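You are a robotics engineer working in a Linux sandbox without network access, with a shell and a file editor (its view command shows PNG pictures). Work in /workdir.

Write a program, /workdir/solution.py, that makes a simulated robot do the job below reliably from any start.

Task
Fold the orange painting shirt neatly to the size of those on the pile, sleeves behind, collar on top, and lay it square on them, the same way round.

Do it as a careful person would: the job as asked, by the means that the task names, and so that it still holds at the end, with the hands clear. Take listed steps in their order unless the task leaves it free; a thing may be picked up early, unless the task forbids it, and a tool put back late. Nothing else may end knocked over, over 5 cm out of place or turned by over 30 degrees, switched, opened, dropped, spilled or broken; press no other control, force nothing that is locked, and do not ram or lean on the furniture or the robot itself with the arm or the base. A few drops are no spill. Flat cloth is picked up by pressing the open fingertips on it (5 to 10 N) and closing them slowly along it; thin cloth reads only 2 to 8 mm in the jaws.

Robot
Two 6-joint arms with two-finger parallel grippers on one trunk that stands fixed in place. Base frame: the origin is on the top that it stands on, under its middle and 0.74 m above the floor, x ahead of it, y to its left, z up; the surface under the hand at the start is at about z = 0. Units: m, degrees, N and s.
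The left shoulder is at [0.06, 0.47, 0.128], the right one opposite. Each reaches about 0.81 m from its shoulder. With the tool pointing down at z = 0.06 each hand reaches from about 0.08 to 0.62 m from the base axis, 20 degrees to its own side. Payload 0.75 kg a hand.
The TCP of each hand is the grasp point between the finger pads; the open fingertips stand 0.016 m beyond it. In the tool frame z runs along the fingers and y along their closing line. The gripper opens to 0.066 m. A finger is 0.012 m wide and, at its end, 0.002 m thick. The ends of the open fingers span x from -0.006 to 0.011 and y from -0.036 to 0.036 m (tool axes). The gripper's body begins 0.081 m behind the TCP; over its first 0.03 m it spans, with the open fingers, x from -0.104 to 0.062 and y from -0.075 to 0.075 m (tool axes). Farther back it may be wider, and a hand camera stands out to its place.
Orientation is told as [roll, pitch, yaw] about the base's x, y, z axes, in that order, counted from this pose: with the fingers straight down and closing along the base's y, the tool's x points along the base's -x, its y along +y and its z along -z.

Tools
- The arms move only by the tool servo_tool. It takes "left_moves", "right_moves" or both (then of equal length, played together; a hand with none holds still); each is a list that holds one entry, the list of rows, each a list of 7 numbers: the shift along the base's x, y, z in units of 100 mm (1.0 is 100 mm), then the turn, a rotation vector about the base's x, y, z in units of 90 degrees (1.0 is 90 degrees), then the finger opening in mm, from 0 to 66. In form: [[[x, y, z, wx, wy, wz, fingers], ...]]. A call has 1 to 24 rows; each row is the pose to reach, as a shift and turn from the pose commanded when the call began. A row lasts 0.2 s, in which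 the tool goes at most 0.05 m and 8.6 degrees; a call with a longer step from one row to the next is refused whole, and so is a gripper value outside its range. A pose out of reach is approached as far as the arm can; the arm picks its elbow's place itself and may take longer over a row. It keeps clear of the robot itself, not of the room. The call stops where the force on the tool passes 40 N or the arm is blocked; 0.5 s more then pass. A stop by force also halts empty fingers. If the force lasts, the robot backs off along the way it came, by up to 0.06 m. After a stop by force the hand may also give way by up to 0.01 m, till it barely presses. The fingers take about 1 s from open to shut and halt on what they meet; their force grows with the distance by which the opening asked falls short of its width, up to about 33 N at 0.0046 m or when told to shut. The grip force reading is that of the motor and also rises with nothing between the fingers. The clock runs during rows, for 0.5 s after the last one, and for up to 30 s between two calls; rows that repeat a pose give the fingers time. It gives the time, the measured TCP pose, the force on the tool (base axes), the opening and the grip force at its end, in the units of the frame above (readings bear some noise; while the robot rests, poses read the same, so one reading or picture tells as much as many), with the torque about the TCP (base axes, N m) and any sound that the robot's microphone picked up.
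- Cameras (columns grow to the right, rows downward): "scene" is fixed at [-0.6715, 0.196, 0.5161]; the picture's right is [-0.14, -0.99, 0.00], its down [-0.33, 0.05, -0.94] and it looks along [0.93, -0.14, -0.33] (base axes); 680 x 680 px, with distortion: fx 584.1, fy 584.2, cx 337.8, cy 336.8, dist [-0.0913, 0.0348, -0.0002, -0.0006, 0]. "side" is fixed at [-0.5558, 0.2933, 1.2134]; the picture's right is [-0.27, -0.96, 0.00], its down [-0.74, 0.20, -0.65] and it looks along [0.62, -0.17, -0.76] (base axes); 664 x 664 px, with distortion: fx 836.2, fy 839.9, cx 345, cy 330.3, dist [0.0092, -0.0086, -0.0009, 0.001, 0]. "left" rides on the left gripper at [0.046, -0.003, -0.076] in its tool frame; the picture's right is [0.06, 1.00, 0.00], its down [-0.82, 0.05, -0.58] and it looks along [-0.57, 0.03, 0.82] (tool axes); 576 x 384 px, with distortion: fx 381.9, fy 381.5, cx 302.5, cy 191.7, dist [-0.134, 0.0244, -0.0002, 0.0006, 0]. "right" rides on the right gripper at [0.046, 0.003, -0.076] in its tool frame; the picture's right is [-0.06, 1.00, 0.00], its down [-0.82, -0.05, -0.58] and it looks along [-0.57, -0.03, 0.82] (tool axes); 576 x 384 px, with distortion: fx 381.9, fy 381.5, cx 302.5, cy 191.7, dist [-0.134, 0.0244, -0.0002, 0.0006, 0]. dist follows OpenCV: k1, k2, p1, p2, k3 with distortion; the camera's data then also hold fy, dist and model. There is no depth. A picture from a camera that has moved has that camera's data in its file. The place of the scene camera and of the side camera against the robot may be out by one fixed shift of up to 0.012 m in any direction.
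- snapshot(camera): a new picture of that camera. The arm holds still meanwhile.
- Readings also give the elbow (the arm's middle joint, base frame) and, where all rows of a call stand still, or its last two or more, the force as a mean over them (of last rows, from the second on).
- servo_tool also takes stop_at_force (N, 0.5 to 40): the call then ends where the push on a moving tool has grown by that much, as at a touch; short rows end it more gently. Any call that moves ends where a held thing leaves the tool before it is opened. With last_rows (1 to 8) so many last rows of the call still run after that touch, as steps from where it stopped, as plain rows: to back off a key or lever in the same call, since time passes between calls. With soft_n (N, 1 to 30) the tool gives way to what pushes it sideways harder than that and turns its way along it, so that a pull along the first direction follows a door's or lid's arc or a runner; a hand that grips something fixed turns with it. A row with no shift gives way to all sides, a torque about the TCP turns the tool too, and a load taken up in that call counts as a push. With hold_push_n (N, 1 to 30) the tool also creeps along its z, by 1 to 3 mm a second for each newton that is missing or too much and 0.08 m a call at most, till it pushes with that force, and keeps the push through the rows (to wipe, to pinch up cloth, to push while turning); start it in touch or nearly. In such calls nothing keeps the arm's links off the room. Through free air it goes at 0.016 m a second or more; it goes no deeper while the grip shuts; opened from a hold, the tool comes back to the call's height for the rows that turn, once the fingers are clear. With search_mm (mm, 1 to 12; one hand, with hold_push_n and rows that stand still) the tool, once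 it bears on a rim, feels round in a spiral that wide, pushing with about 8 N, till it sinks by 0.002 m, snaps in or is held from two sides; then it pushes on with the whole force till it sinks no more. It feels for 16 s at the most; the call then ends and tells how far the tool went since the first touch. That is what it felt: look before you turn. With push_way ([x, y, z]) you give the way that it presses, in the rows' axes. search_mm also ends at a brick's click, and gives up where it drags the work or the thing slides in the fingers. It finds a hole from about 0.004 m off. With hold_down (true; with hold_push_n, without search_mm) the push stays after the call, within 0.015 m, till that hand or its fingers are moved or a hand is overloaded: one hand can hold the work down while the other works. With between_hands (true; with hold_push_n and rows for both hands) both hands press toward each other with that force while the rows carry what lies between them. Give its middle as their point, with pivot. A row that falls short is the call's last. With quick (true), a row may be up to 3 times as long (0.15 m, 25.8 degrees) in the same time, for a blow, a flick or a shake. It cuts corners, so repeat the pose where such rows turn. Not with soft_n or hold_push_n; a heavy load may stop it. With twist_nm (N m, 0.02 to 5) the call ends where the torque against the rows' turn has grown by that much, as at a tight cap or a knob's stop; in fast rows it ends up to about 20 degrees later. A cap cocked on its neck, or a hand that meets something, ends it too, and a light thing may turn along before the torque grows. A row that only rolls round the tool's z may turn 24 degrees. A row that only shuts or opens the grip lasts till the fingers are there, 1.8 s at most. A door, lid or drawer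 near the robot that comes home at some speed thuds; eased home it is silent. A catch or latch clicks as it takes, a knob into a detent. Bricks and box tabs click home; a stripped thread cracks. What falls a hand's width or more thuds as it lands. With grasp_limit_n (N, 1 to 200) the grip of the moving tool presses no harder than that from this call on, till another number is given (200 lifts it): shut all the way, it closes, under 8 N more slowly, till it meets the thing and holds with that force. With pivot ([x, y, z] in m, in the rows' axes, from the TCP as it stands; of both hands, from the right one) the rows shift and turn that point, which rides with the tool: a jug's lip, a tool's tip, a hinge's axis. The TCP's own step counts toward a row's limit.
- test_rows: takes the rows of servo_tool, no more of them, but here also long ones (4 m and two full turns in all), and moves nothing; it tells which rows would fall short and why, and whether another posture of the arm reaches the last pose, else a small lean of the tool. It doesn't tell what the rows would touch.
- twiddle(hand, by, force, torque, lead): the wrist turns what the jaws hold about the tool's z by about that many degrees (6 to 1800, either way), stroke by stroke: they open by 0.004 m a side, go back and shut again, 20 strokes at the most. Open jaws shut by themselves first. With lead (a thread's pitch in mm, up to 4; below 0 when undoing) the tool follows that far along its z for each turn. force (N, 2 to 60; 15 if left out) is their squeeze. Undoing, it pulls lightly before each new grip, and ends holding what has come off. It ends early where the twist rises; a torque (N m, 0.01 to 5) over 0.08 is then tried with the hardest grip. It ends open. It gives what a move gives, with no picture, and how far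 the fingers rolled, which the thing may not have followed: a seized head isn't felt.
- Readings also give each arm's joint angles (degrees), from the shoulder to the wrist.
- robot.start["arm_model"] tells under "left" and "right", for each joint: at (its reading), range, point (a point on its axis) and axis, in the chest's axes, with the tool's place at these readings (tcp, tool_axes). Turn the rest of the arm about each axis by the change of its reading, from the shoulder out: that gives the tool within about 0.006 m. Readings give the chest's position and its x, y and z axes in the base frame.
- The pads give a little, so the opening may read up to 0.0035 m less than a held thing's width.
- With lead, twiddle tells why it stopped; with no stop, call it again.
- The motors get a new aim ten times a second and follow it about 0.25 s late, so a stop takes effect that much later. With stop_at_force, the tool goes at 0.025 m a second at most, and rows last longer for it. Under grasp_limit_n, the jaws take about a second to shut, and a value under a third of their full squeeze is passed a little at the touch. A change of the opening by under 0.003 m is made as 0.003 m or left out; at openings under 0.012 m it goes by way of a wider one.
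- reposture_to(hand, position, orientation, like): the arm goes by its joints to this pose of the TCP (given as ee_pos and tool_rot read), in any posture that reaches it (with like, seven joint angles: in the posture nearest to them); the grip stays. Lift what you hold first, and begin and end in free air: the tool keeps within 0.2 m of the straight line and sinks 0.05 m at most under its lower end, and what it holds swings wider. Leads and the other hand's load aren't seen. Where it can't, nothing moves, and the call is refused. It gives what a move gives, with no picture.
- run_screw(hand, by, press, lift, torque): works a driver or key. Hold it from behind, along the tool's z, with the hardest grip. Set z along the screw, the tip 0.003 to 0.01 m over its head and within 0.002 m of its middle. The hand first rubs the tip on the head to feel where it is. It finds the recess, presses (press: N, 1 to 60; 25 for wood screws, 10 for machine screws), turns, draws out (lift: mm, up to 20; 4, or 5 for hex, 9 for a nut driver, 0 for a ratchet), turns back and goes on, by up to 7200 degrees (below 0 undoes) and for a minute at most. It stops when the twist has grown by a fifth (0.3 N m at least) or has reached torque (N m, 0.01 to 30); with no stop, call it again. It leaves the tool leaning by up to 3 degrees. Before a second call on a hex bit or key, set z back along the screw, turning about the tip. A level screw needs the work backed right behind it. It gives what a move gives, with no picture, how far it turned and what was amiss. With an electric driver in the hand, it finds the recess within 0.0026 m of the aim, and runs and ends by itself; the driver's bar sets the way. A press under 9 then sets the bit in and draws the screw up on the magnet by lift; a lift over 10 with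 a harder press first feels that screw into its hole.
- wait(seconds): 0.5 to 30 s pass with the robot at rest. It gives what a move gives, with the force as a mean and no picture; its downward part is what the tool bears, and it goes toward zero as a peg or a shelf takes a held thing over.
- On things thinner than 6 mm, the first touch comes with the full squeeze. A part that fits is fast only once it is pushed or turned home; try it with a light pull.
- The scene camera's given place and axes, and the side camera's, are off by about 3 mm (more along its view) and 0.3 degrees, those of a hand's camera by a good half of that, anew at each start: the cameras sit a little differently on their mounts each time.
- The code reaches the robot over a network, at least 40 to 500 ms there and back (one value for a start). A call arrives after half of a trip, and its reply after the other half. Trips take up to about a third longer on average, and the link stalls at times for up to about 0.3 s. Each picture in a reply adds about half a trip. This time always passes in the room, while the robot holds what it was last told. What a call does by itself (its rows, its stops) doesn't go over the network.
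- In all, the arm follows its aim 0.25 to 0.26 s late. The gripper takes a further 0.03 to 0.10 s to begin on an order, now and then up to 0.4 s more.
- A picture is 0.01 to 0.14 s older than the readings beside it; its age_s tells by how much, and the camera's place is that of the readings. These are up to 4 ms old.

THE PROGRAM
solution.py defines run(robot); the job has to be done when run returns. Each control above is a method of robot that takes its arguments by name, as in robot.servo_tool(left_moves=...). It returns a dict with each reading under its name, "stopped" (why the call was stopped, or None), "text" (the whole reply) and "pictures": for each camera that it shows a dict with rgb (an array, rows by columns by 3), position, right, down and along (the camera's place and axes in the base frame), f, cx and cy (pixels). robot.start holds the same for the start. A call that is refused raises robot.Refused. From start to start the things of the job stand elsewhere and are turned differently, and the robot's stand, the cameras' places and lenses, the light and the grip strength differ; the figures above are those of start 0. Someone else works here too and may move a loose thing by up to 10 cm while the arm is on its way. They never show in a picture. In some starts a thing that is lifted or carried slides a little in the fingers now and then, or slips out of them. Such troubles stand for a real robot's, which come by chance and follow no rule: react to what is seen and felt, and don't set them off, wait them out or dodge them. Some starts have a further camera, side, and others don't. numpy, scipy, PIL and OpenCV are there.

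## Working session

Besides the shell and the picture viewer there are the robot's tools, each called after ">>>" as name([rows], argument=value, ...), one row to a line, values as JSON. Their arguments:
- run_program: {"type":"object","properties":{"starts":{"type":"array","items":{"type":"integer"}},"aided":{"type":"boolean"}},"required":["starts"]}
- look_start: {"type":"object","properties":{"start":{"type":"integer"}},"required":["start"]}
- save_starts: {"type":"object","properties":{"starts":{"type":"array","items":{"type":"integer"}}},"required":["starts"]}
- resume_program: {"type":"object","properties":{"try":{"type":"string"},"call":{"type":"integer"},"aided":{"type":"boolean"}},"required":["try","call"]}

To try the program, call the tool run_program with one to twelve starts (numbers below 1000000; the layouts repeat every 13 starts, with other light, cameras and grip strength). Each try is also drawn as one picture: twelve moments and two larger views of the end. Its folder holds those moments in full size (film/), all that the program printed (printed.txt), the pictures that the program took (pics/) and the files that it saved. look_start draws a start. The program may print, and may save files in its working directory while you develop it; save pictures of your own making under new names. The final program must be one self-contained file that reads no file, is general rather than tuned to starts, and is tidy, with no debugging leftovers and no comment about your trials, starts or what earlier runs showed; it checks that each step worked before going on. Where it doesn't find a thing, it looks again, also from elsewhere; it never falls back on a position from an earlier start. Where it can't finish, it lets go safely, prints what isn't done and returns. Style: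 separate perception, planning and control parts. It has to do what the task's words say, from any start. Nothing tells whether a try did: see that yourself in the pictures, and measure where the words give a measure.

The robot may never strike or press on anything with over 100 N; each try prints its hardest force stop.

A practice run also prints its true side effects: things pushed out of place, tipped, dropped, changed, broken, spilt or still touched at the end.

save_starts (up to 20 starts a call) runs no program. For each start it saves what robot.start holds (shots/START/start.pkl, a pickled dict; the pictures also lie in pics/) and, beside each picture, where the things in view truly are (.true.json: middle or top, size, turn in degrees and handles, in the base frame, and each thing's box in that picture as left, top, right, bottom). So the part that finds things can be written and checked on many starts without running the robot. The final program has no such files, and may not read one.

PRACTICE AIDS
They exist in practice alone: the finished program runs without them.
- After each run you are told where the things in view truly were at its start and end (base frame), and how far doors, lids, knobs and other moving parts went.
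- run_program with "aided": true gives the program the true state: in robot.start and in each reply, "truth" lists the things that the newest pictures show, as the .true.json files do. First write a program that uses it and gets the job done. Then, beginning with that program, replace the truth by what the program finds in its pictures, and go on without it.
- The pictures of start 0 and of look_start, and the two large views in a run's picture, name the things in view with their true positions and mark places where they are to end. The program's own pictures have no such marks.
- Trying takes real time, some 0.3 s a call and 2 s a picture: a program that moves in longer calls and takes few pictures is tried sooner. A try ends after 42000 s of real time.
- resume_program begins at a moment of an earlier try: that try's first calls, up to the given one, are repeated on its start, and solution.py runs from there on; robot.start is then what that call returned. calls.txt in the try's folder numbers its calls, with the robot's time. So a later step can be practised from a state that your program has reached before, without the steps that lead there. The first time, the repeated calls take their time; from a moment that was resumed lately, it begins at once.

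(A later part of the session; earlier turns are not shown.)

```bash
cd /workdir; cat src/20_reach.py
```

```text
# ======================================================================================
# Planning: postures and paths of the arms
# ======================================================================================

PARKED = np.radians([25, -42, 100, 0, 105, 0])
YAWS = np.radians(np.arange(-180, 180, 10))
LEANS = np.radians(np.arange(-110, 111, 5))
TIP = np.array([0.002, 0.0, FINGERTIP])
EASY_SPAN = 0.58


class Room:
    """What the arms must keep clear of: the mast, their own bases, the table, the walls and the pile.

    The caution widens the berth round the robot's own parts after a move has fallen short.
    """

    def __init__(self, wall_behind=-0.2, wall_ahead=0.56, pile=None):
        self.wall_ahead, self.wall_behind, self.pile, self.caution = wall_ahead, wall_behind, pile, 0.0

    def floor(self, xy):
        """How high the fingertips have to stay so as not to push the pile."""
        return (self.pile.height + 0.012) * np.clip((0.035 - self.pile.distance(xy)) / 0.02, 0, 1)

    def gap(self, hand, q):
        balls = arm_balls(hand, q)
        x, y, z = np.moveaxis(balls, -1, 0)
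        mast = np.hypot(x + 0.3 * np.clip(z - 0.08, 0, 0.5) - 0.07 * (z > 0.58), y)
        mast = mast - np.interp(z - BALL_RADII, [0.04, 0.1, 0.52, 0.6], [MAST_FOOT, 0.048, 0.04, 0.07])
        base = np.hypot(x - SHOULDER[hand][0], y - SHOULDER[hand][1])
        fingers = np.arange(len(BALL_RADII)) < 2
        base = np.where(fingers, np.hypot(base, np.maximum(z - 0.043, 0)) - NEAREST_REACH + BALL_RADII[0],
                        np.where(z < 0.2, base - ARM_FOOT - 0.009, 1))
        table = np.where(fingers, 1, z - 0.015)
        walls = np.minimum(self.wall_ahead - x, x - self.wall_behind) - 0.01
        mast[..., :2] -= [MAST_BERTH - MAST_FOOT - BALL_RADII[0], 0.012]
        robot = np.minimum(mast, base) - self.caution
        return (np.minimum(robot, np.minimum(table, walls)) - BALL_RADII).min(-1)


def camera_postures(view, places, along, room):
    """Postures that put the hand's camera at such places, looking along such ways; with its places and axes."""
    right = unit(np.cross(along, [1.0, 0, 0]))
    spins = turn(2, np.radians(np.arange(0, 360, 20)))
    cameras = (np.stack([right, np.cross(along, right), along], -1)[:, None] @ spins).reshape(-1, 3, 3)
    places = np.repeat(places, len(spins), 0)
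    axes = cameras @ view.mount[1].T
    q, possible = joints_for(view.hand, places - axes @ view.mount[0], axes)
    possible &= (np.abs(q[:, 3]) < np.radians(60)) & (q[:, 4] > np.radians(25)) & (q[:, 2] > np.radians(33))
    possible[possible] = room.gap(view.hand, q[possible]) > 0.025
    return q[possible], places[possible], cameras[possible]


def calibration_postures(view, flower, room, seed):
    """Postures on the hand's own side that look at the print from all round, in the order of the wrist's roll."""
    side = SIDE[view.hand]
    places = lattice([0.1, -0.1, 0.22], [0.45, 0.45, 0.57], 0.05).reshape(-1, 3) * [1, side, 1]
    q, places, _ = camera_postures(view, places, unit(flower - places), room)
    own_side = (side * arm_balls(view.hand, q)[..., 1] - BALL_RADII).min(-1) > 0.03
    easy = (q[:, 0] > np.radians(-40)) & (q[:, 0] < np.radians(100)) & (q[:, 2] < np.radians(145))
    steepness = np.where(own_side & easy, unit(places - flower)[:, 2], 0)
    q = q[steepness > min(0.55, 0.8 * steepness.max())]
    scaled = q * [2, 2, 1.5, 1.5, 1.5, 0.7]
    chosen = [np.random.default_rng(seed).integers(len(q))]
    while len(chosen) < 8:
        chosen.append(np.argmax(norm(scaled[:, None] - scaled[chosen]).min(1)))
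    return sorted(q[chosen], key=lambda posture: posture[5])


class Lookouts:
    """The postures from which a hand's camera looks down on the table while the other arm is parked."""

    def __init__(self, view, room):
        self.view, self.clear = copy.copy(view), clear_of_fingers(view)
        spots = lattice([0.04, -0.07], [0.46, 0.42], 0.07).reshape(-1, 2) * [1, SIDE[view.hand]]
        places = np.vstack([at_height(spots, height) for height in (0.44, 0.56)])
        ways = unit(at_height(np.vstack([[0, 0], 0.35 * heading(np.arange(6) * np.pi / 3)]), -1))
        q, places, axes = camera_postures(
            view, np.repeat(places, len(ways), 0), np.tile(ways, (len(places), 1)), room)
        pair = {view.hand: q, OTHER[view.hand]: PARKED}
        free = gap_between_arms(pair["left"], pair["right"]) > 0.08
        self.q, self.view.position, self.view.axes = q[free], places[free, None], axes[free]

    def best(self, points, now, used):
        """The posture that sees most of the points most steeply and is unlike those used, with its worth."""
        columns, rows = np.moveaxis(self.view.project(points).astype(int), -1, 0)
        seen = self.clear[rows.clip(0, self.clear.shape[0] - 1), columns.clip(0, self.clear.shape[1] - 1)] > 0
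        steepness = unit(self.view.position - points)[..., 2]
        worth = (seen * np.where(steepness > 0.81, steepness, 0.3 * steepness)).mean(1)
        worth -= 0.01 * np.abs(self.q - now).max(1)
        for posture in used:
            worth -= np.abs(self.q - posture).max(1) < 0.3
        return worth.max(), self.q[np.argmax(worth)]


def joint_ramp(start, end):
    """Rows, by hand, that go straight in the joints at the pace of free moves."""
    count = 1
    for hand in HANDS:
        tcp, axes = tool_pose(hand, np.linspace(start[hand], end[hand], 13))
        count = max(count, 12 * norm(np.diff(tcp, axis=0)).max() / 0.085,
                    12 * norm(turn_between(axes[:-1], axes[1:])).max() / np.radians(21))
    return {hand: np.linspace(start[hand], end[hand], int(np.ceil(count)) + 1)[1:] for hand in HANDS}


def free_route(start, goal, room, fixed=()):
    """Rows from one pair of postures to another that keep clear of everything; fixed hands stay put."""
    def margins(postures):
        gaps = [gap_between_arms(postures["left"], postures["right"]) - 0.04]
        for hand, q in postures.items():
            gaps += [room.gap(hand, q) - 0.015, arm_balls(hand, q)[..., 2] - BALL_RADII - 0.09]
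        return np.array([np.min(gap) for gap in gaps])

    def drawn_back(hand, share, amount, swinging):
        q = start[hand] + share * (goal[hand] - start[hand])
        swing = swinging * (np.minimum(q[0], PARKED[0]) - q[0])
        return q if hand in fixed else q + amount * np.r_[swing, (PARKED - q)[1:5], 0]

    def detours():
        yield []
        for shares in ([(0.5, 0.5)], [(1, 0)], [(0, 1)], [(0.15, 0.15), (0.85, 0.85)], [(0, 0), (1, 1)]):
            for amounts in sorted(itertools.product((0, 0.3, 0.6, 1), repeat=2), key=sum):
                for swinging in (0.5, 0):
                    yield [{hand: drawn_back(hand, share[i], amounts[i], swinging) for i, hand in enumerate(HANDS)}
                           for share in shares]

    start, goal = ({hand: postures[hand] for hand in HANDS} for postures in (start, goal))
    allowed = np.minimum(np.minimum(margins(start), margins(goal)) - 0.004, 0)
    best, least = None, 0.012
    for detour in detours():
        legs = list(zip([start] + detour, detour + [goal]))
        way = {hand: np.concatenate([np.linspace(a[hand], b[hand], 40) for a, b in legs]) for hand in HANDS}
        lack = (allowed - margins(way)).max()
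        if lack < least:
            best, least = legs, lack
        if lack <= 0:
            break
    if best is None:
        raise Trouble("no free way for the arms")
    ramps = [joint_ramp(*leg) for leg in best]
    return {hand: np.concatenate([ramp[hand] for ramp in ramps]) for hand in HANDS}


class Stroke:
    """A path of one hand's fingertips, from rows of x, y, z, the tool's yaw and how firmly that is to be kept.

    The slants (plane vectors, radians) tell which way the tool tilts from straight down. Up to the row of a pinch
    the hand stands off the path along its closing line; after it, the tool swings outward as far as the reach asks.
    """

    def __init__(self, hand, rows, pinch=-np.inf, slants=(0, 0), standoff=(0, 0)):
        self.points, self.yaw, self.firmness, self.pinch = rows[:, :3], rows[:, 3], rows[:, 4], pinch
        self.standoffs = (np.arange(len(rows)) <= pinch)[:, None] * at_height(standoff, 0)
        reach, tool = self.points - SHOULDER[hand], TOOL_LENGTH + FINGERTIP
        outward = unit(reach[:, :2])
        kink = np.arccos(np.clip((norm(reach) ** 2 + tool ** 2 - EASY_SPAN ** 2) / (2 * tool * norm(reach)), -1, 0.9))
        swing = np.clip(np.arccos(-unit(reach)[:, 2]) - kink - (outward * slants).sum(-1), 0, 1.3)
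        swing *= np.clip((np.arange(len(rows)) - pinch) / 4, 0, 1)
        self.tilts = Rotation.from_rotvec(at_height(-across(slants + swing[:, None] * outward), 0)).as_matrix()

    def pose(self, index, twist, lean):
        axes = self.tilts[index] @ tool_axes(self.yaw[index] + twist, lean)
        closing = unit(axes[..., 1] * [1, 1, 0])
        tips = self.points[index] + closing * (closing * self.standoffs[index]).sum(-1, keepdims=True)
        return tcp_at(tips, axes), axes


def tcp_at(tips, axes):
    """Where the TCP is when the lower edge of the fingertips is at these points."""
    return tips - axes @ TIP + 0.007 * np.abs(axes[..., 2:, 0]) * UP


def posture_costs(hand, stroke, room, other):
    """For each point of a stroke and each way to hold the tool: how awkward that is (inf if impossible).

    other is the other arm's track of joint angles, or its stroke if that is yet to be planned, or None.
    """
    tcp, axes = stroke.pose(np.arange(len(stroke.points))[:, None, None], YAWS[:, None], LEANS)
    q, possible = joints_for(hand, tcp, axes)
    if stroke.pinch >= 0:
        pressed = tcp[stroke.pinch] - stroke.standoffs[0] - 0.008 * UP
        possible[stroke.pinch] &= joints_for(hand, pressed, axes[stroke.pinch])[1]
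    cost = (8 * stroke.firmness[:, None] * wrap(YAWS, np.pi) ** 2)[..., None] + 0.5 * LEANS ** 2
    possible &= cost < 12
    gap = room.gap(hand, q[possible])
    index = np.nonzero(possible)[0]
    crowding = 0
    if isinstance(other, Stroke):
        way = (other.points - stroke.points)[index, None]
        beyond = ((arm_balls(hand, q[possible]) - stroke.points[index, None] - way / 2) * unit(way)).sum(-1)
        crowding = 40 * np.clip((beyond + BALL_RADII).max(-1) + 0.01, 0, 1)
    elif other is not None:
        pair = {hand: q[possible], OTHER[hand]: other[index]}
        gap = np.minimum(gap, gap_between_arms(pair["left"], pair["right"]) - 0.015 - room.caution)
    slack = np.minimum(q[possible] - JOINT_MIN, JOINT_MAX - q[possible]).min(-1)
    extra = np.full(cost.shape, np.inf)
    tight = crowding + 60 * np.clip(0.02 - gap, 0, 1) + 6 * np.clip(0.12 - slack, 0, 1) + 0.02 * q[possible, 5] ** 2
    extra[possible] = np.where(gap > 0, tight, np.inf)
    return cost + extra, q


def plan_stroke(hand, stroke, room, other=None, start_q=None):
    """Joint angles along a stroke, with the tool turned and leaned as little as the reach allows, and the cost."""
    costs, q = posture_costs(hand, stroke, room, other)
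    total = costs[0]
    if start_q is not None:
        apart = np.where(np.isfinite(total), np.abs(q[0] - start_q).max(-1), np.inf)
        total = np.where(apart <= apart.min(), total, np.inf)
    moves = list(itertools.product(range(-1, 2), range(-3, 4)))
    origins = []
    for cost, before, after in zip(costs[1:], q[..., 3::2], q[1:, ..., 3::2]):
        padded = np.pad(np.dstack([total, before]), ((0, 0), (3, 3), (0, 0)), constant_values=np.inf)
        options = np.array([np.roll(padded, move, (0, 1))[:, 3:-3] for move in moves])
        rolls = np.abs(options[..., 1:] - after).max(-1)
        options = np.where(rolls < 0.8, options[..., 0] + (np.square(moves) @ [0.12, 0.08])[:, None, None], np.inf)
        origins.append(options.argmin(0))
        total = options.min(0) + cost
    if not np.isfinite(total.min()):
        raise Trouble(f"the {hand} hand cannot follow the path")
    states = [np.array(np.unravel_index(total.argmin(), total.shape))]
    for origin in origins[::-1]:
        states.append(states[-1] - moves[origin[states[-1][0] % len(YAWS), states[-1][1]]])
    states = np.array(states[::-1])
    coarse = q[np.arange(len(states)), states[:, 0] % len(YAWS), states[:, 1]]
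    eased = ndimage.gaussian_filter1d(states.astype(float), 1.0, axis=0, mode="nearest")
    offsets = [YAWS[0], LEANS[0]] + eased * [YAWS[1] - YAWS[0], LEANS[1] - LEANS[0]]
    fine, possible = joints_for(hand, *stroke.pose(np.arange(len(states)), *offsets.T))
    possible &= np.abs(fine - coarse).max(-1) < 0.5
    return np.where(possible[:, None], fine, coarse), total.min() / len(states)


def plan_strokes(strokes, room, now=None):
    """Joint angles for strokes of equal length that are played together, and the cost.

    now holds the postures of hands that go on from where they are, or that stay there.
    """
    now = now or {}
    count = len(next(iter(strokes.values())).points)
    tracks = {hand: np.tile(q, (count, 1)) for hand, q in now.items() if hand not in strokes}
    farthest_first = sorted(strokes, key=lambda hand: -norm(strokes[hand].points - SHOULDER[hand]).max())
    total = 0
    for hand in farthest_first:
        other = tracks.get(OTHER[hand], strokes.get(OTHER[hand]))
        tracks[hand], cost = plan_stroke(hand, strokes[hand], room, other, now.get(hand))
        total += cost
    return {hand: tracks[hand] for hand in strokes}, total


def waypoint(points, yaw, firmness):
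    """The rows of all hands' strokes at one moment."""
    return np.column_stack([points, *np.broadcast_arrays(yaw, firmness, points[:, 0])[:2]])


def trace(waypoints):
    """Rows (moment by hand by column) that lead through the waypoints, all hands in step."""
    rows = [np.array(waypoints[:1])]
    for a, b in zip(waypoints, waypoints[1:]):
        count = max(norm((b - a)[:, :3]).max() / 0.041, np.abs(b - a)[:, 3].max() / np.radians(14), 1)
        rows.append(np.linspace(a, b, int(np.ceil(count)) + 1)[1:])
    return np.concatenate(rows)
```

```bash
cd /workdir; cat src/25_moves.py
```

```text
# ======================================================================================
# Planning: spreading the shirt out
# ======================================================================================

HOVER, LOW = 0.075, 0.012
LONGEST_HANG, LAY_SWEEP = 0.51, 0.07
# At an edge, the fingers meet so far inside the cloth. The hand moves in by this share of its opening as they shut,
# so that the inner finger hardly drags the cloth and the outer one sweeps all its layers up.
BITE, SCOOP = 0.02, 1 / 3
SIDE_GRIPS = np.array([CUFF_TOP - [0.002, BITE], HEM_CORNER + [0.018, -BITE]])


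class Move:
    """Joint tracks that come down on the first waypoint, pinch there, let go at the last and draw back.

    Outward points from the pinch over the cloth's edge. The fingers begin at the opening and let go by the parting;
    the wipe then brushes the pinched bit flat. Two hands that work close together toe in (radians), which keeps their
    wrists apart, and may tip their load nose up. What they pinch has to be at least of that thickness. The outcome
    outlines where the cloth is to lie afterwards. A move that aims at a hem (a frame) pauses where the hands see it.
    """

    def __init__(self, room, hands, waypoints, outcome, outward=(0, 0), opening=0.039, parting=0.022, wipe=(0, 0),
                 toe_in=0.0, nose_up=0.0, thickness=0.0017, hem=None):
        def displaced(rows, shift, rise):
            return np.hstack([rows[:, :3] + at_height(shift, rise), rows[:, 3:]])

        first, last = waypoints[0], waypoints[-1]
        approach = trace([displaced(first, (0, 0), HOVER), displaced(first, (0, 0), 0.004)])
        carry = trace([first, displaced(first, (0, 0), LOW), *waypoints[1:]])[1:]
        wiping = [displaced(last, wipe, 0.003)] if np.any(wipe) else []
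        self.rows = np.concatenate([approach, carry, trace([last, *wiping, displaced(last, wipe, HOVER)])[1:]])
        self.pinch = self.pause = len(approach) - 1
        self.release = self.pinch + len(carry)
        if hem:
            self.pause = np.nonzero(hem.beyond(self.rows[..., :2]).mean(1) > HEM_VIEW - 0.002)[0][-1]
        self.room, self.hands, self.outcome, self.toe_in, self.hem = room, hands, outcome, toe_in, hem
        self.pitches = nose_up * np.clip((np.arange(len(self.rows)) - self.pinch - 1) / 6, 0, 1)[:, None, None]
        self.opening, self.parting, self.starts, self.ends = 1000 * opening, 1000 * parting, first[:, :2], last[:, :2]
        self.standoffs, self.thickness = SCOOP * opening * np.broadcast_to(outward, self.starts.shape), thickness
        self.tracks, self.cost = self.plan(0, {hand: PARKED for hand in HANDS if hand not in hands})
        self.cost += sum(16 * (1 + tool_pose(hand, track[self.pinch])[1][2, 2]) for hand, track in self.tracks.items())

    def plan(self, first, now):
        rows = self.rows[first:].copy()
        carried = rows[max(self.pinch + 2 - first, 0):]
        carried[..., 2] = np.maximum(carried[..., 2], self.room.floor(carried[..., :2]))
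        slants = self.toe_in * unit((rows[:, ::-1] - rows)[..., :2]) + self.pitches[first:] * heading(rows[..., 3])
        return plan_strokes({hand: Stroke(hand, rows[:, i], self.pinch - first, slants[:, i], self.standoffs[i])
                             for i, hand in enumerate(self.hands)}, self.room, now)

    def aim_at(self, hem):
        """Bend the path after the pause toward where the hem really lies."""
        rows = self.rows[self.pause:]
        shares = np.clip(np.arange(len(rows)) / 3, 0, 1)[:, None]
        rows[..., :2] += shares[..., None] * (hem.to_table(self.hem.to_local(rows[..., :2])) - rows[..., :2])
        rows[..., 3] += shares * (hem.angle - self.hem.angle)
        rest, _ = self.plan(self.pause, {hand: track[self.pause] for hand, track in self.tracks.items()})
        for hand, track in self.tracks.items():
            track[self.pause:] = rest[hand]
        self.outcome = hem.to_table(self.hem.to_local(self.outcome))


def first_possible(plan, options, most):
    """The plan for the first of the options that the arms can follow, or None."""
    for option in itertools.islice(options, most):
        try:
            return plan(*option)
        except Trouble:
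            continue
    return None


def cheapest(plan, options):
    """The plan for that one of the options which suits the arms best."""
    moves = [move for move in (first_possible(plan, [option], 1) for option in options) if move]
    if not moves:
        raise Trouble("the arms cannot follow the path")
    return min(moves, key=lambda move: move.cost)


def awkwardness(hand, tips):
    """Roughly how far (m) places of the fingertips lie outside the hand's easy reach."""
    offset, height = tips[..., :2] - SHOULDER[hand][:2], tips[..., 2]
    radius = norm(offset)
    past_middle = np.clip(0.1 - SIDE[hand] * tips[..., 1], 0, 0.1) / 0.1
    return (np.maximum(np.hypot(radius, height - 0.08) - 0.66, 0) + np.maximum(0.21 + 0.2 * height - radius, 0)
            + past_middle * np.maximum(0.1 - 0.1 * height - 0.1 * SIDE[hand] * tips[..., 1] - tips[..., 0], 0))


def best_spots(bench, angles, body, marks, visits):
    """Frames on the table, the best first, in which a body of cloth lies free, its marks can be pinched and the
    hands reach the places that they visit; all these are given in the frame."""
    origins = lattice([0.0, -0.14], [0.54, 0.5], 0.02).reshape(-1, 2) * [1, bench.side]
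    origins, angles = np.repeat(origins, len(angles), 0), np.tile(angles, len(origins))
    frames = Frame(origins[:, None], angles[:, None])
    inside = [point for point in lattice(body.min(0) + 0.03, body.max(0), 0.06).reshape(-1, 2)
              if cv2.pointPolygonTest(np.float32(body), point, False) > 0]
    body, marks = frames.to_table(np.vstack([around(body, 0.05), inside])), frames.to_table(marks)
    intrusion = np.maximum(0.012 - bench.clearance(body), 0)
    cost = 4 * np.maximum(0.01 - bench.on_table(body), 0).mean(1) + 0.3 * np.maximum(0.1 - norm(body).min(1), 0)
    cost[(bench.on_table(body) < 0).mean(1) > 0.15] = np.inf
    cost += 4 * np.maximum(0.045 - bench.pile.distance(body).min(1), 0)
    cost += 3 * intrusion.max(1) + 20 * intrusion[:, -len(inside):].max(1)
    cost += (2 * np.maximum(0.025 - bench.on_table(marks), 0) + np.maximum(0.045 - bench.clearance(marks), 0)).sum(1)
    for hand, places in visits.items():
        tips = at_height(frames.to_table(places[:, :2]), places[:, 2])
        cost += awkwardness(hand, tips).sum(1) + 0.1 * ((norm(tips - SHOULDER[hand]) - 0.45) ** 2).mean(1)
        cost += 8 * np.maximum(tips[..., 0].max(1) + 0.045 - bench.walls[1], 0)
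        cost += 20 * np.maximum(NEAREST_REACH + 0.012 - norm(tips[..., :2] - SHOULDER[hand][:2]).min(1), 0)
        cost += 20 * np.maximum(MAST_BERTH + 0.02 - norm(tips[..., :2]).min(1), 0)
    while np.isfinite(cost.min()):
        best = np.argmin(cost)
        yield Frame(origins[best], angles[best])
        cost[norm(origins - origins[best]) + 0.2 * np.abs(angles - angles[best]) < 0.05] = np.inf


def laying_path(ends, depths, way, sweep, floor=0.0):
    """Places (moment by hand) that lay hanging cloth down along a way, so that the hands end at these points.

    depths tells how much cloth hangs under each hand; its lower end is first swept along so that it trails.
    """
    depths = np.asarray(depths, float)
    stages = [(-0.03, sweep), (0.02, 0.8 * sweep), (0.4 * depths.min(), 0), (depths.min() - LOW, 0),
              (depths.max() - LOW, 0)]
    places = [at_height(ends - way * (np.maximum(depths - laid, 0) + lag + 0.008)[:, None],
                        floor + np.maximum(depths - laid, LOW)) for laid, lag in dict.fromkeys(stages)]
    places[0][:, :2] = places[1][:, :2] - 0.02 * way
    return np.array(places + [at_height(ends, floor + LOW)])


def lift_and_lay(starts, yaw, twist, laying, firmness, stages=((0.05, 0.3), (0.35, 0.7), (0.7, 0.95))):
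    """Waypoints that lift cloth from the starts, turn it by the twist on the way and follow the laying path.

    The stages tell which shares of the way and of the rise are done together.
    """
    tops = laying[0]
    middle, arms = starts.mean(0), (starts - starts.mean(0))[:, :2]
    waypoints = [waypoint(starts, yaw, 3)]
    for travel, rise in stages:
        tilt = rise * (tops[:, 2] - tops[:, 2].mean())
        spread = np.sqrt(np.maximum(norm(arms) ** 2 - tilt ** 2, 0))[:, None] * heading(bearing(arms) + travel * twist)
        centre = middle + np.array([travel, travel, rise]) * (tops.mean(0) - middle)
        waypoints.append(waypoint(centre + at_height(spread, tilt), yaw + travel * twist, firmness))
    return waypoints + [waypoint(places, yaw + twist, firmness) for places in laying]


def plan_one_handed_lay(bench, room, hand, grip, inward, floor=0.0):
    """One hand lifts the shirt at a grip and lays it down at full length, with that end toward the pile (inward) or
    away from it. The stacker cannot reach so far, and only brings it over."""
    length = LONGEST_HANG if hand == bench.folder else LONGEST_HANG / 2
    body = box([0.02 - length, -0.08], [0, 0.08])
    laying = laying_path(np.zeros((1, 2)), [length], np.array([1.0, 0]), 0.05, floor=0.008)
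    visits = {OTHER[hand]: np.array([[0 if inward else 0.08 - length, 0, 0]]), hand: laying[[0, 2, -1], 0]}
    angles = bench.side * np.radians(np.arange(70, 111, 10) - 180 * inward)
    spot = next(best_spots(bench, angles, body, np.array([[0, 0], [0.03 - length, 0]]), visits), None)
    if spot is None:
        raise Trouble("there is no room for the shirt")
    waypoints = lift_and_lay(at_height(grip.origin[None], floor + 0.004), grip.angle, 0,
                             at_height(spot.to_table(laying[..., :2]), laying[..., 2]), 0)
    waypoints[0][:, 4] = 0.5
    return Move(room, [hand], waypoints, spot.to_table(body), opening=0.036, parting=0.04)


def plan_drawing_out(bench, room, sight, corners, inward):
    """Lay the shirt out by the first of these corners that a hand reaches."""
    return first_possible(lambda hand, corner: plan_one_handed_lay(bench, room, hand, sight.grip_at(corner), inward),
                          itertools.product((bench.folder, bench.stacker), corners[:4]), 8)


def plan_clearing(bench, room):
    """Take the shirt off the pile."""
    grip = Frame(bench.pile.frame.to_table([0.02, 0]), bench.pile.frame.angle)
    return plan_one_handed_lay(bench, room, bench.stacker, grip, False, bench.pile.height + 0.01)


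def plan_two_handed_lay(bench, room, starts, ends, body, way, angles, marks, gather=0.0, outward=(0, 0)):
    """Folder and stacker lift the cloth at the starts and lay it down where there is room.

    Their ends, the body of the cloth, the way of laying it and the marks that are to be pinched next are given in the
    cloth's frame. As it sinks, the folder draws nearer to the stacker by the gather.
    """
    hands = [bench.folder, bench.stacker]
    laying = laying_path(ends, ends @ way - (body @ way).min(), way, LAY_SWEEP)
    laying[:, 0, 0] += gather * np.clip((laying[:, 0, 2] - LOW) / 0.2, 0, 1)
    visits = {hand: np.vstack([laying[[0, 2, -1], i], at_height(marks[i], 0)]) for i, hand in enumerate(hands)}
    yaw = bearing(starts[0] - starts[1])

    def plan(spot):
        places = at_height(spot.to_table(laying[..., :2]), laying[..., 2])
        before, after = wrap(np.array([yaw, bearing(places[-1, 0] - places[-1, 1])]) - bench.side * np.pi / 2)
        waypoints = lift_and_lay(at_height(starts, 0), yaw, after - before, places, 0.12)
        return Move(room, hands, waypoints, spot.to_table(body), outward, parting=0.026, wipe=0.02 * spot.turned(way))

    return first_possible(plan, zip(best_spots(bench, angles, body, np.vstack(marks), visits)), 6)


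def within_reach(bench, grips):
    """Whether the folder can take the first of two points while the stacker takes the second."""
    strain = max(awkwardness(hand, at_height(grip, 0)) for hand, grip in zip((bench.folder, bench.stacker), grips))
    return strain < 0.1 and bench.side * unit(grips[0] - grips[1])[1] > -0.35 and bench.on_table(grips).min() > 0.012


def plan_stretching(bench, room, sight, head):
    """Both hands lift a drawn-out shirt by its head and its tail, so that it falls open, and lay it down: away
    from the robot where the table is deep enough for that, else toward it."""
    tails = sight.ranked_corners(lambda corners: norm(corners - head))
    heads = sight.ranked_corners(lambda corners: norm(corners - tails[0]) - 0.5 * norm(corners - head))
    options = [np.array([sight.grip_at(end).origin for end in (heads[0], tail)]) for tail in tails[:2]]
    options = [grips[np.argsort(-bench.side * grips[:, 1])] for grips in options if norm(grips[0] - grips[1]) > 0.33]
    sense, gather = (-1, 0.0) if bench.front > 0.52 else (1, 0.52 - bench.front)
    way = np.array([0, sense * bench.side])

    def plan(grips):
        span = min(norm(grips[0] - grips[1]) + 0.02, 0.48)
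        ends = np.array([[min(span, 0.48 - gather), 0], [0, 0]])
        body = np.vstack([ends + [[0.02, 0], [-0.02, 0]], [0.14, 0] - 0.32 * way, [span - 0.14, 0] - 0.24 * way])
        return plan_two_handed_lay(bench, room, grips, ends, body, way,
                                   bench.side * np.radians(90 + sense * np.arange(-7.5, 31, 7.5)),
                                   [body[[2]], ends[[1]] - 0.02 * way], span - ends[0, 0])

    return next(filter(None, (plan(grips) for grips in options if within_reach(bench, grips))), None)


def side_grips(sight, lie, sign):
    """About where to pinch the sleeve and the hem corner of one side of a spread shirt."""
    def place(pattern_point):
        return lie.place(np.asarray(pattern_point) * [1, sign])

    grips = place(SIDE_GRIPS)
    for i, (corner, outward) in enumerate(((CUFF_TOP, [0, 1]), (HEM_CORNER, [-1, 1]))):
        expected = place(corner)
        if min(sight.bench.on_table(expected), sight.bench.clearance(expected)) > 0.006:
            found = sight.corner_near(expected, unit(place(corner + outward) - expected))
            grip = grips[i] + found - expected
            grips[i] = grip if read_map(sight.depth, grip) > 0.005 else sight.grip_at(found).origin
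    return grips


def plan_spreading(bench, room, sight, bite, grips, sign, tuck=0.0):
    """Both hands lift the shirt by the sleeve and the hem corner of one side and lay it flat toward the robot,
    with its collar away from the pile. The tuck tells how far short of its end the sleeve is taken."""
    outward = sign * across(unit(grips[0] - grips[1]))
    bites = np.array([sight.bite(grip, outward, bite) for grip in grips])
    if not within_reach(bench, bites):
        return None
    held = SIDE_GRIPS - np.outer(np.maximum((grips - bites) @ outward + [tuck, 0], 0), [0, 1])
    slack = max(norm(held[0] - held[1]) - norm(bites[0] - bites[1]) - 0.04, 0)
    ends = (held + [[0.018, -0.006], [0.018 + slack, -0.006]]) * [1, bench.side]
    marks = [CUFF_TOP * [[1, 0.95], [1, -0.95]], HEM_CORNER * [[1, 0.95], [1, 0.4], [1, -0.4], [1, -0.9]]]
    return plan_two_handed_lay(bench, room, bites, ends, PATTERN, np.array([0, bench.side]),
                               bench.side * np.radians(np.arange(70, 131, 5)), marks, outward=outward)


class Unfolding:
    """Chooses the moves that work a crumpled shirt open.

    Whatever the shirt hangs by, a corner of it comes lowest. Hung by that corner in turn and then stretched between
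    both ends, it falls open so far that a sleeve and the hem corner of the same side show. By these it is laid flat.
    Taken by its near side it is laid again as it was; taken by its far side it is turned over, which also undoes a
    pleat at the shoulders. If none of this helps, its body is twisted and is hung out by a sleeve.
    """

    def __init__(self, bench, room, seed):
        self.bench, self.room = bench, room
        self.chance = np.random.default_rng(seed)
        self.stage, self.released, self.lays = "opened", np.zeros((0, 2)), []

    def needs_turning(self, sight, lie):
        lack, (stations, lanes) = lie.lack(sight), np.abs(PATTERN_RIM.T)
        at_collar, at_hem = lack[(stations > 0.3) & (lanes < 0.11)].max(), lack[stations < 0.1].max()
        return sight.shows_print() or (at_hem < 0.02 and (0.015 < at_collar < 0.028 or self.stage == "laid again"))

    def spreading_offers(self, sight, bite, lie, flanks):
        bench, room = self.bench, self.room
        if lie.misfit(sight) < 0.022 and sight.share() > 0.8:
            near = np.sign(lie.frame.ahead[1])
            for sign in (-near, near) if self.needs_turning(sight, lie) else (near, -near):
                grips = side_grips(sight, lie, sign)
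                tuck = SIDE_GRIPS[0, 1] - sign * lie.in_pattern(grips[0])[1]
                yield ("laid again" if sign == near else "laid",
                       plan_spreading(bench, room, sight, bite, grips, sign, tuck * (tuck > 0.025)))
        for flank in flanks:
            if flank.doubt < flanks[0].doubt + 0.006:
                grips = np.array([sight.grip_at(corner).origin for corner in (flank.cuff, flank.hem)])
                yield "laid", plan_spreading(bench, room, sight, bite, grips, flank.sign)

    def offers(self, sight, bite, lie):
        """Moves (or None where one is out of reach) with the stages that they lead to, the most promising first."""
        bench, room, hung = self.bench, self.room, self.stage.startswith("hung")
        most_doubt = 0.028 if hung else 0.04 if sight.share() < 0.42 else 0.0485
        flanks = [flank for flank in find_flanks(sight)[:3] if flank.doubt < most_doubt]
        twisted = self.lays[-2:] == ["laid again"] * 2 and not self.needs_turning(sight, lie)
        if len(self.lays) < 5 + 3 * is_flat(sight, lie, 0.007) and not twisted:
            yield from self.spreading_offers(sight, bite, lie, flanks)
        else:
            yield "hung by a corner", plan_drawing_out(bench, room, sight, [flank.cuff for flank in flanks], False)
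        if flanks:
            yield "hung by a corner", plan_drawing_out(bench, room, sight, [flanks[0].hem], True)
        if self.stage == "hung by a corner":
            yield "opened", plan_stretching(bench, room, sight, self.released[0])
        if hung:
            tails = sight.ranked_corners(lambda corners: norm(corners - self.released[0]))
            inward = bench.side * (self.released[0] - tails[0])[1] > 0
            yield "hung by a corner", plan_drawing_out(bench, room, sight, tails, inward)
        ajar = sight.share() > 0.45
        yield ("hung by a corner" if ajar else "hung",
               plan_drawing_out(bench, room, sight, sight.ranked_corners(self.freshness), ajar))

    def freshness(self, corners):
        """How far corners stick out; those just let go of count less, lest the same pleats be pinched again."""
        stale = (norm(corners[:, None] - self.released) < 0.07).any(1)
        return norm(corners - corners.mean(0)) - stale + self.chance.uniform(0, 0.05 * len(self.released), len(corners))

    def choose(self, sight, bite, lie, skip):
        """The best offer after skipping so many, as far as there are any."""
        possible = ((stage, move) for stage, move in self.offers(sight, bite, lie) if move)
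        return [(self.stage, None), *itertools.islice(possible, skip + 1)][-1]

    def note(self, stage, move):
        self.stage, self.released = stage, move.ends
        self.lays = self.lays + [stage] if stage.startswith("laid") else []
```

```bash
cd /workdir; cat src/30_control.py; sed -n 1,110p src/00_geometry.py
```

```text
# ======================================================================================
# Control: moving the arms, pinching and letting go
# ======================================================================================

OPEN = 66.0
JOINT_FRICTION = np.radians([0.1, 0.42, 0.42, 0.15, 0.15, 0.1])
# Sag of each joint by the lever of the elbow, of the wrist and of the tool (radians per metre).
JOINT_SAG = np.radians([[0, 0, 0], [1.22, 1.63, 1.5], [0, 1.55, 0.6], [0, 0, 2.4], [0, 0, 1.5], [0, 0, 0]])


def sag(hand, q):
    """How far the soft joints give under the arm's weight."""
    def heights(q):
        elbow, tcp, axes = arm_chain(hand, q)
        tool = TOOL_LENGTH * axes[..., 2, 2]
        return np.stack([elbow[..., 2], tcp[..., 2] - tool, tool], -1)

    levers = (heights(q[..., None, :] + 1e-4 * np.eye(6)) - heights(q)[..., None, :]) / 1e-4
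    return -(JOINT_SAG * levers).sum(-1)


class Arms:
    """Both arms, driven by true joint angles: reading errors, sag and friction are made up for here."""

    def __init__(self, robot):
        self.robot = robot
        self.reply = robot.start
        self.room = Room()
        self.errors = {hand: np.zeros(9) for hand in HANDS}
        self.opening = {hand: OPEN for hand in HANDS}
        self.balance = {hand: WhiteBalance() for hand in HANDS}
        self.posture, self.order, self.drift = {}, {}, {}
        for hand in HANDS:
            self.catch_up(hand)

    def read_joints(self, hand):
        axes = Rotation.from_euler("xyz", self.reply[f"{hand}_tool_rot"], degrees=True).as_matrix() @ TOOL_DOWN
        return joints_for(hand, np.array(self.reply[f"{hand}_ee_pos"]), axes)[0]

    def catch_up(self, hand, sagged=True):
        """Take the arm's aim from its readings, as at the start or after a call that was cut short."""
        q = self.read_joints(hand)
        self.posture[hand] = q + self.errors[hand][:6]
        self.order[hand] = tool_pose(hand, q - sagged * sag(hand, q))
        self.drift[hand] = np.zeros(6)

    def set_errors(self, errors):
        for hand in HANDS:
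            self.posture[hand] = self.posture[hand] + (errors[hand] - self.errors[hand])[:6]
        self.errors = errors

    def tip(self, hand, measured=False):
        """The lower edge of the fingertips, as aimed at or as measured."""
        q = self.read_joints(hand) + self.errors[hand][:6] if measured else self.posture[hand]
        tcp, axes = tool_pose(hand, q)
        return tcp - tcp_at(np.zeros(3), axes)

    def holds(self, hand, thickness=0.0007):
        return self.opening[hand] == 0 and self.reply[f"{hand}_grip_width"] > thickness

    def view(self, hand):
        view = View(self.robot.snapshot(camera=hand)["pictures"][hand], hand, self.read_joints(hand))
        view.correct(self.errors[hand])
        self.balance[hand].apply(view)
        return view

    def orders_for(self, hand, track):
        """The poses to ask for so that the arm truly follows the track."""
        aims, before = [], self.posture[hand]
        for q in track:
            self.drift[hand] = np.clip(self.drift[hand] + (q - before) / np.radians(0.6), -1, 1)
            aims.append(q + JOINT_FRICTION * self.drift[hand])
            before = q
        return tool_pose(hand, np.array(aims) - sag(hand, track) - self.errors[hand][:6])

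    def play(self, tracks, openings=None, quick=False):
        """Follow tracks of joint angles, a row each; rows that are too long for one step are split."""
        count = len(next(iter(tracks.values())))
        tracks = {hand: np.vstack([self.posture[hand], track]) for hand, track in tracks.items()}
        longest, widest = (0.135, np.radians(23.5)) if quick else (0.0425, np.radians(7.2))
        parts = np.ones(count)
        for hand, track in tracks.items():
            tcp, axes = tool_pose(hand, track)
            parts = np.max([parts, norm(np.diff(tcp, axis=0)) / longest,
                            norm(turn_between(axes[:-1], axes[1:])) / widest], 0)
        times = np.concatenate([i + np.arange(1, n + 1) / n for i, n in enumerate(np.ceil(parts).astype(int))])
        grips = {hand: np.broadcast_to((openings or {}).get(hand, self.opening[hand]), count) for hand in tracks}
        for chunk in np.array_split(times, np.ceil(len(times) / 24)):
            self.send({hand: np.stack([np.interp(chunk, np.arange(count + 1), joint) for joint in track.T], -1)
                       for hand, track in tracks.items()},
                      {hand: grips[hand][np.ceil(chunk - 1e-9).astype(int) - 1] for hand in tracks}, quick)

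    def send(self, tracks, openings, quick):
        moves = {}
        for hand, track in tracks.items():
            tcp, axes = self.orders_for(hand, track)
            origin, origin_axes = self.order[hand]
            steps = norm(np.diff(np.vstack([origin, tcp]), axis=0))
            turns = norm(turn_between(np.concatenate([[origin_axes], axes[:-1]]), axes))
            quick = bool(quick or steps.max() > 0.0498 or turns.max() > np.radians(8.5))
            moves[f"{hand}_moves"] = [np.column_stack(
                [10 * (tcp - origin), turn_between(origin_axes, axes) / (np.pi / 2), openings[hand]]).tolist()]
            self.posture[hand], self.order[hand] = track[-1], (tcp[-1], axes[-1])
            self.opening[hand] = float(openings[hand][-1])
        self.servo(list(tracks), **moves, **({"quick": True} if quick else {}))
        if any(self.opening[hand] == 0 and not self.holds(hand) for hand in tracks):
            raise Trouble("the cloth slipped out of the fingers")

    def servo(self, hands, **arguments):
        try:
            self.reply = self.robot.servo_tool(**arguments)
            astray = any(norm(self.tip(hand, True) - self.tip(hand)) > 0.035 for hand in hands)
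            fault = self.reply["stopped"] or ((astray or "out of reach" in self.reply["text"]) and "it fell short")
        except self.robot.Refused as refusal:
            fault = str(refusal)
        if fault:
            self.room.caution = min(self.room.caution + 0.005, 0.015) * (fault == "it fell short")
            for hand in hands:
                self.catch_up(hand)
                width = min(1000 * self.reply[f"{hand}_grip_width"], OPEN)
                self.opening[hand] = width if width > 15 else 0.0
            raise Trouble(f"a move was cut short ({fault})")

    def go(self, postures, openings=None):
        """Move through free air."""
        fixed = [hand for hand in HANDS if self.opening[hand] == 0 and hand not in postures]
        rows = free_route(self.posture, {**self.posture, **postures}, self.room, fixed)
        moving = [hand for hand in HANDS if hand in postures or np.abs(rows[hand] - self.posture[hand]).max() > 1e-6]
        self.play({hand: np.vstack([rows[hand], rows[hand][-1]]) for hand in moving}, openings, quick=True)

    def take_up(self, postures, opening=OPEN):
        """Go to these postures with empty hands; an arm that has none is parked."""
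        goal = {hand: np.r_[PARKED[:5], self.posture[hand][5]] for hand in HANDS}
        goal = {hand: q for hand, q in goal.items()
                if np.abs(q - self.posture[hand]).max() > 1e-3 or self.opening[hand] != OPEN}
        if goal or postures:
            self.go({**goal, **postures}, {hand: opening if hand in postures else OPEN for hand in HANDS})

    def anchor(self, hand):
        """Tell the robot the hand's order outright, since presses and stops shift it by amounts known only roughly."""
        tcp, axes = self.order[hand]
        try:
            self.reply = self.robot.reposture_to(
                hand=hand, position=tcp.tolist(), like=self.reply[f"{hand}_joint angles"],
                orientation=Rotation.from_matrix(axes @ TOOL_DOWN).as_euler("xyz", degrees=True).tolist())
        except self.robot.Refused:
            self.catch_up(hand)

    def approach(self, move):
        """Set the open fingers down where a move begins."""
        self.take_up({hand: track[0] for hand, track in move.tracks.items()}, move.opening)
        for hand in move.hands:
            self.anchor(hand)
        self.follow(move, np.r_[1:move.pinch + 1], move.opening)

    def press(self, move, push, shares):
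        """Press the fingertips on the cloth with this force (N) while they shut, row by row, by these shares."""
        starts = {hand: self.tip(hand, True) for hand in move.hands}
        sweeps = {hand: at_height(spot - self.tip(hand)[:2], 0) for hand, spot in zip(move.hands, move.starts)}
        moves = {f"{hand}_moves": [[[*(10 * share * sweep).tolist(), 0, 0, 0, (1 - share) * move.opening]
                                    for share in shares]] for hand, sweep in sweeps.items()}
        self.opening.update(dict.fromkeys(move.hands, 0.0))
        self.servo(move.hands, **moves, hold_push_n=push, push_way=[0, 0, -1])
        for hand, sweep in sweeps.items():
            tcp, axes = self.order[hand]
            self.order[hand] = tcp + sweep + ((self.tip(hand, True) - starts[hand])[2] - 0.001) * UP, axes
            tcp, axes = tool_pose(hand, self.posture[hand])
            self.posture[hand] = joints_for(hand, tcp + sweep, axes)[0]

    def pinch(self, move, push):
        """Shut the fingers slowly on the cloth; if they are stopped on the way, they go on from there."""
        for shares in ([0] * 7 + [0.16, 0.32, 0.48, 0.64, 1], [1, 1]):
            with contextlib.suppress(Trouble):
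                return self.press(move, push, shares)
            for hand in move.hands:
                self.catch_up(hand, sagged=not self.reply["stopped"])

    def follow(self, move, rows, openings):
        self.play({hand: track[rows] for hand, track in move.tracks.items()}, dict.fromkeys(move.hands, openings))

    def back_out(self, move):
        """Undo a pinch and draw back."""
        self.follow(move, np.r_[move.pinch, move.pinch, move.pinch:-1:-1], move.opening)

    def finish(self, move):
        """Carry the cloth on from the move's pause, let go and draw back."""
        rows = np.r_[move.pause + 1:move.release + 1, move.release, move.release:len(move.rows)]
        self.follow(move, rows, np.where(np.arange(len(rows)) <= move.release - move.pause, 0, move.parting))

    def lead(self, hand, places):
        """Move one hand's fingertips on from where they are, through these places."""
        stroke = Stroke(hand, trace([waypoint(np.array([place]), 0, 0) for place in [self.tip(hand), *places]])[:, 0])
        tracks, _ = plan_strokes({hand: stroke}, self.room, self.posture)
        self.play({hand: tracks[hand][1:]})

    def open(self, hands, opening):
        self.play({hand: self.posture[hand][None] for hand in hands}, dict.fromkeys(hands, opening))

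    def drop(self, hand):
        """Open a hand where it stands, whatever else has failed."""
        self.opening[hand] = OPEN
        with contextlib.suppress(Trouble):
            self.servo([hand], **{f"{hand}_moves": [[[0, 0, 0, 0, 0, 0, OPEN]]]})


"""Spread out a crumpled T-shirt, fold it like those on the pile and lay it on them."""
import contextlib
import copy
import itertools

import cv2
import numpy as np
from scipy import ndimage
from scipy.optimize import least_squares
from scipy.spatial import cKDTree
from scipy.spatial.transform import Rotation

# ======================================================================================
# Geometry: the arms and the cameras (metres and radians, base frame)
# ======================================================================================

HANDS = ("left", "right")
OTHER = {"left": "right", "right": "left"}
SIDE = {"left": 1.0, "right": -1.0}
SHOULDER = {hand: np.array([0.06, 0.47 * SIDE[hand], 0.1279]) for hand in HANDS}
UPPER_ARM, FOREARM, TOOL_LENGTH = 0.30594, 0.3, 0.1998
ELBOW_CRANK = np.radians(11.31)
# The wrist is kept bent one way, so that no path crosses its singular, straight posture.
JOINT_MIN = np.radians([-60, -98, 22, -160, 12, -167])
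JOINT_MAX = np.radians([150, 67, 168, 160, 121, 167])
TOOL_DOWN = np.diag([-1.0, 1.0, -1.0])
FINGERTIP = 0.016
MAST_FOOT, ARM_FOOT = 0.052, 0.108
# Fingertips on the table keep this far from the axes of the mast and of their own arm's foot.
MAST_BERTH, NEAREST_REACH = 0.095, 0.168
# Balls (x, y, z, radius in the tool frame) that cover the gripper.
GRIPPER_BALLS = np.array([
    [0, 0, -0.01, 0.015], [0, 0, -0.05, 0.03], [0, 0.05, -0.097, 0.028], [0, -0.05, -0.097, 0.028],
    [-0.078, 0, -0.11, 0.038], [0.044, 0, -0.088, 0.022], [0, 0, -0.14, 0.042], [0, 0, -0.2, 0.042]])
BALL_RADII = np.r_[GRIPPER_BALLS[:, 3], 0.035, 0.035, 0.035, 0.05]
OPEN_HAND_RADII = np.r_[0.042, 0.055, BALL_RADII[2:]]
UP = np.array([0.0, 0.0, 1.0])


class Trouble(Exception):
    """A step could not be done."""


def norm(v):
    return np.linalg.norm(v, axis=-1)


def unit(v):
    return v / np.maximum(norm(v), 1e-9)[..., None]


def heading(angle):
    return np.stack([np.cos(angle), np.sin(angle)], -1)


def bearing(v):
    return np.arctan2(v[..., 1], v[..., 0])


def across(v):
    """The plane vector turned a quarter to the left."""
    return np.stack([-v[..., 1], v[..., 0]], -1)


def wrap(angle, period=2 * np.pi):
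    return (angle + period / 2) % period - period / 2


def at_height(xy, z):
    x, y, z = np.broadcast_arrays(np.asarray(xy)[..., 0], np.asarray(xy)[..., 1], z)
    return np.stack([x, y, z], -1).astype(float)


class Frame:
    """A place and a heading on the table, or an array of such."""

    def __init__(self, origin, angle):
        self.origin, self.angle = np.asarray(origin, float), np.asarray(angle, float)
        self.ahead = heading(self.angle)

    def turned(self, local):
        local = np.asarray(local, float)
        return local[..., :1] * self.ahead + local[..., 1:] * across(self.ahead)

    def to_table(self, local):
        return self.origin + self.turned(local)

    def to_local(self, xy):
        x, y = np.moveaxis(xy - self.origin, -1, 0)
        cos, sin = np.moveaxis(self.ahead, -1, 0)
        return np.stack([x * cos + y * sin, y * cos - x * sin], -1)

    def beyond(self, xy):
        """How far points lie ahead of the line that runs across the heading."""
        return self.to_local(xy)[..., 0]

    def mirror(self, xy):
        return xy - 2 * self.beyond(xy)[..., None] * self.ahead


def turn(axis, angle):
    """Rotation matrices about a coordinate axis (0, 1 or 2)."""
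    angle = np.asarray(angle, float)
    i, j = (axis + 1) % 3, (axis + 2) % 3
    matrix = np.zeros(angle.shape + (3, 3))
    matrix[..., axis, axis] = 1
    matrix[..., i, i] = matrix[..., j, j] = np.cos(angle)
    matrix[..., j, i] = np.sin(angle)
    matrix[..., i, j] = -np.sin(angle)
    return matrix
```

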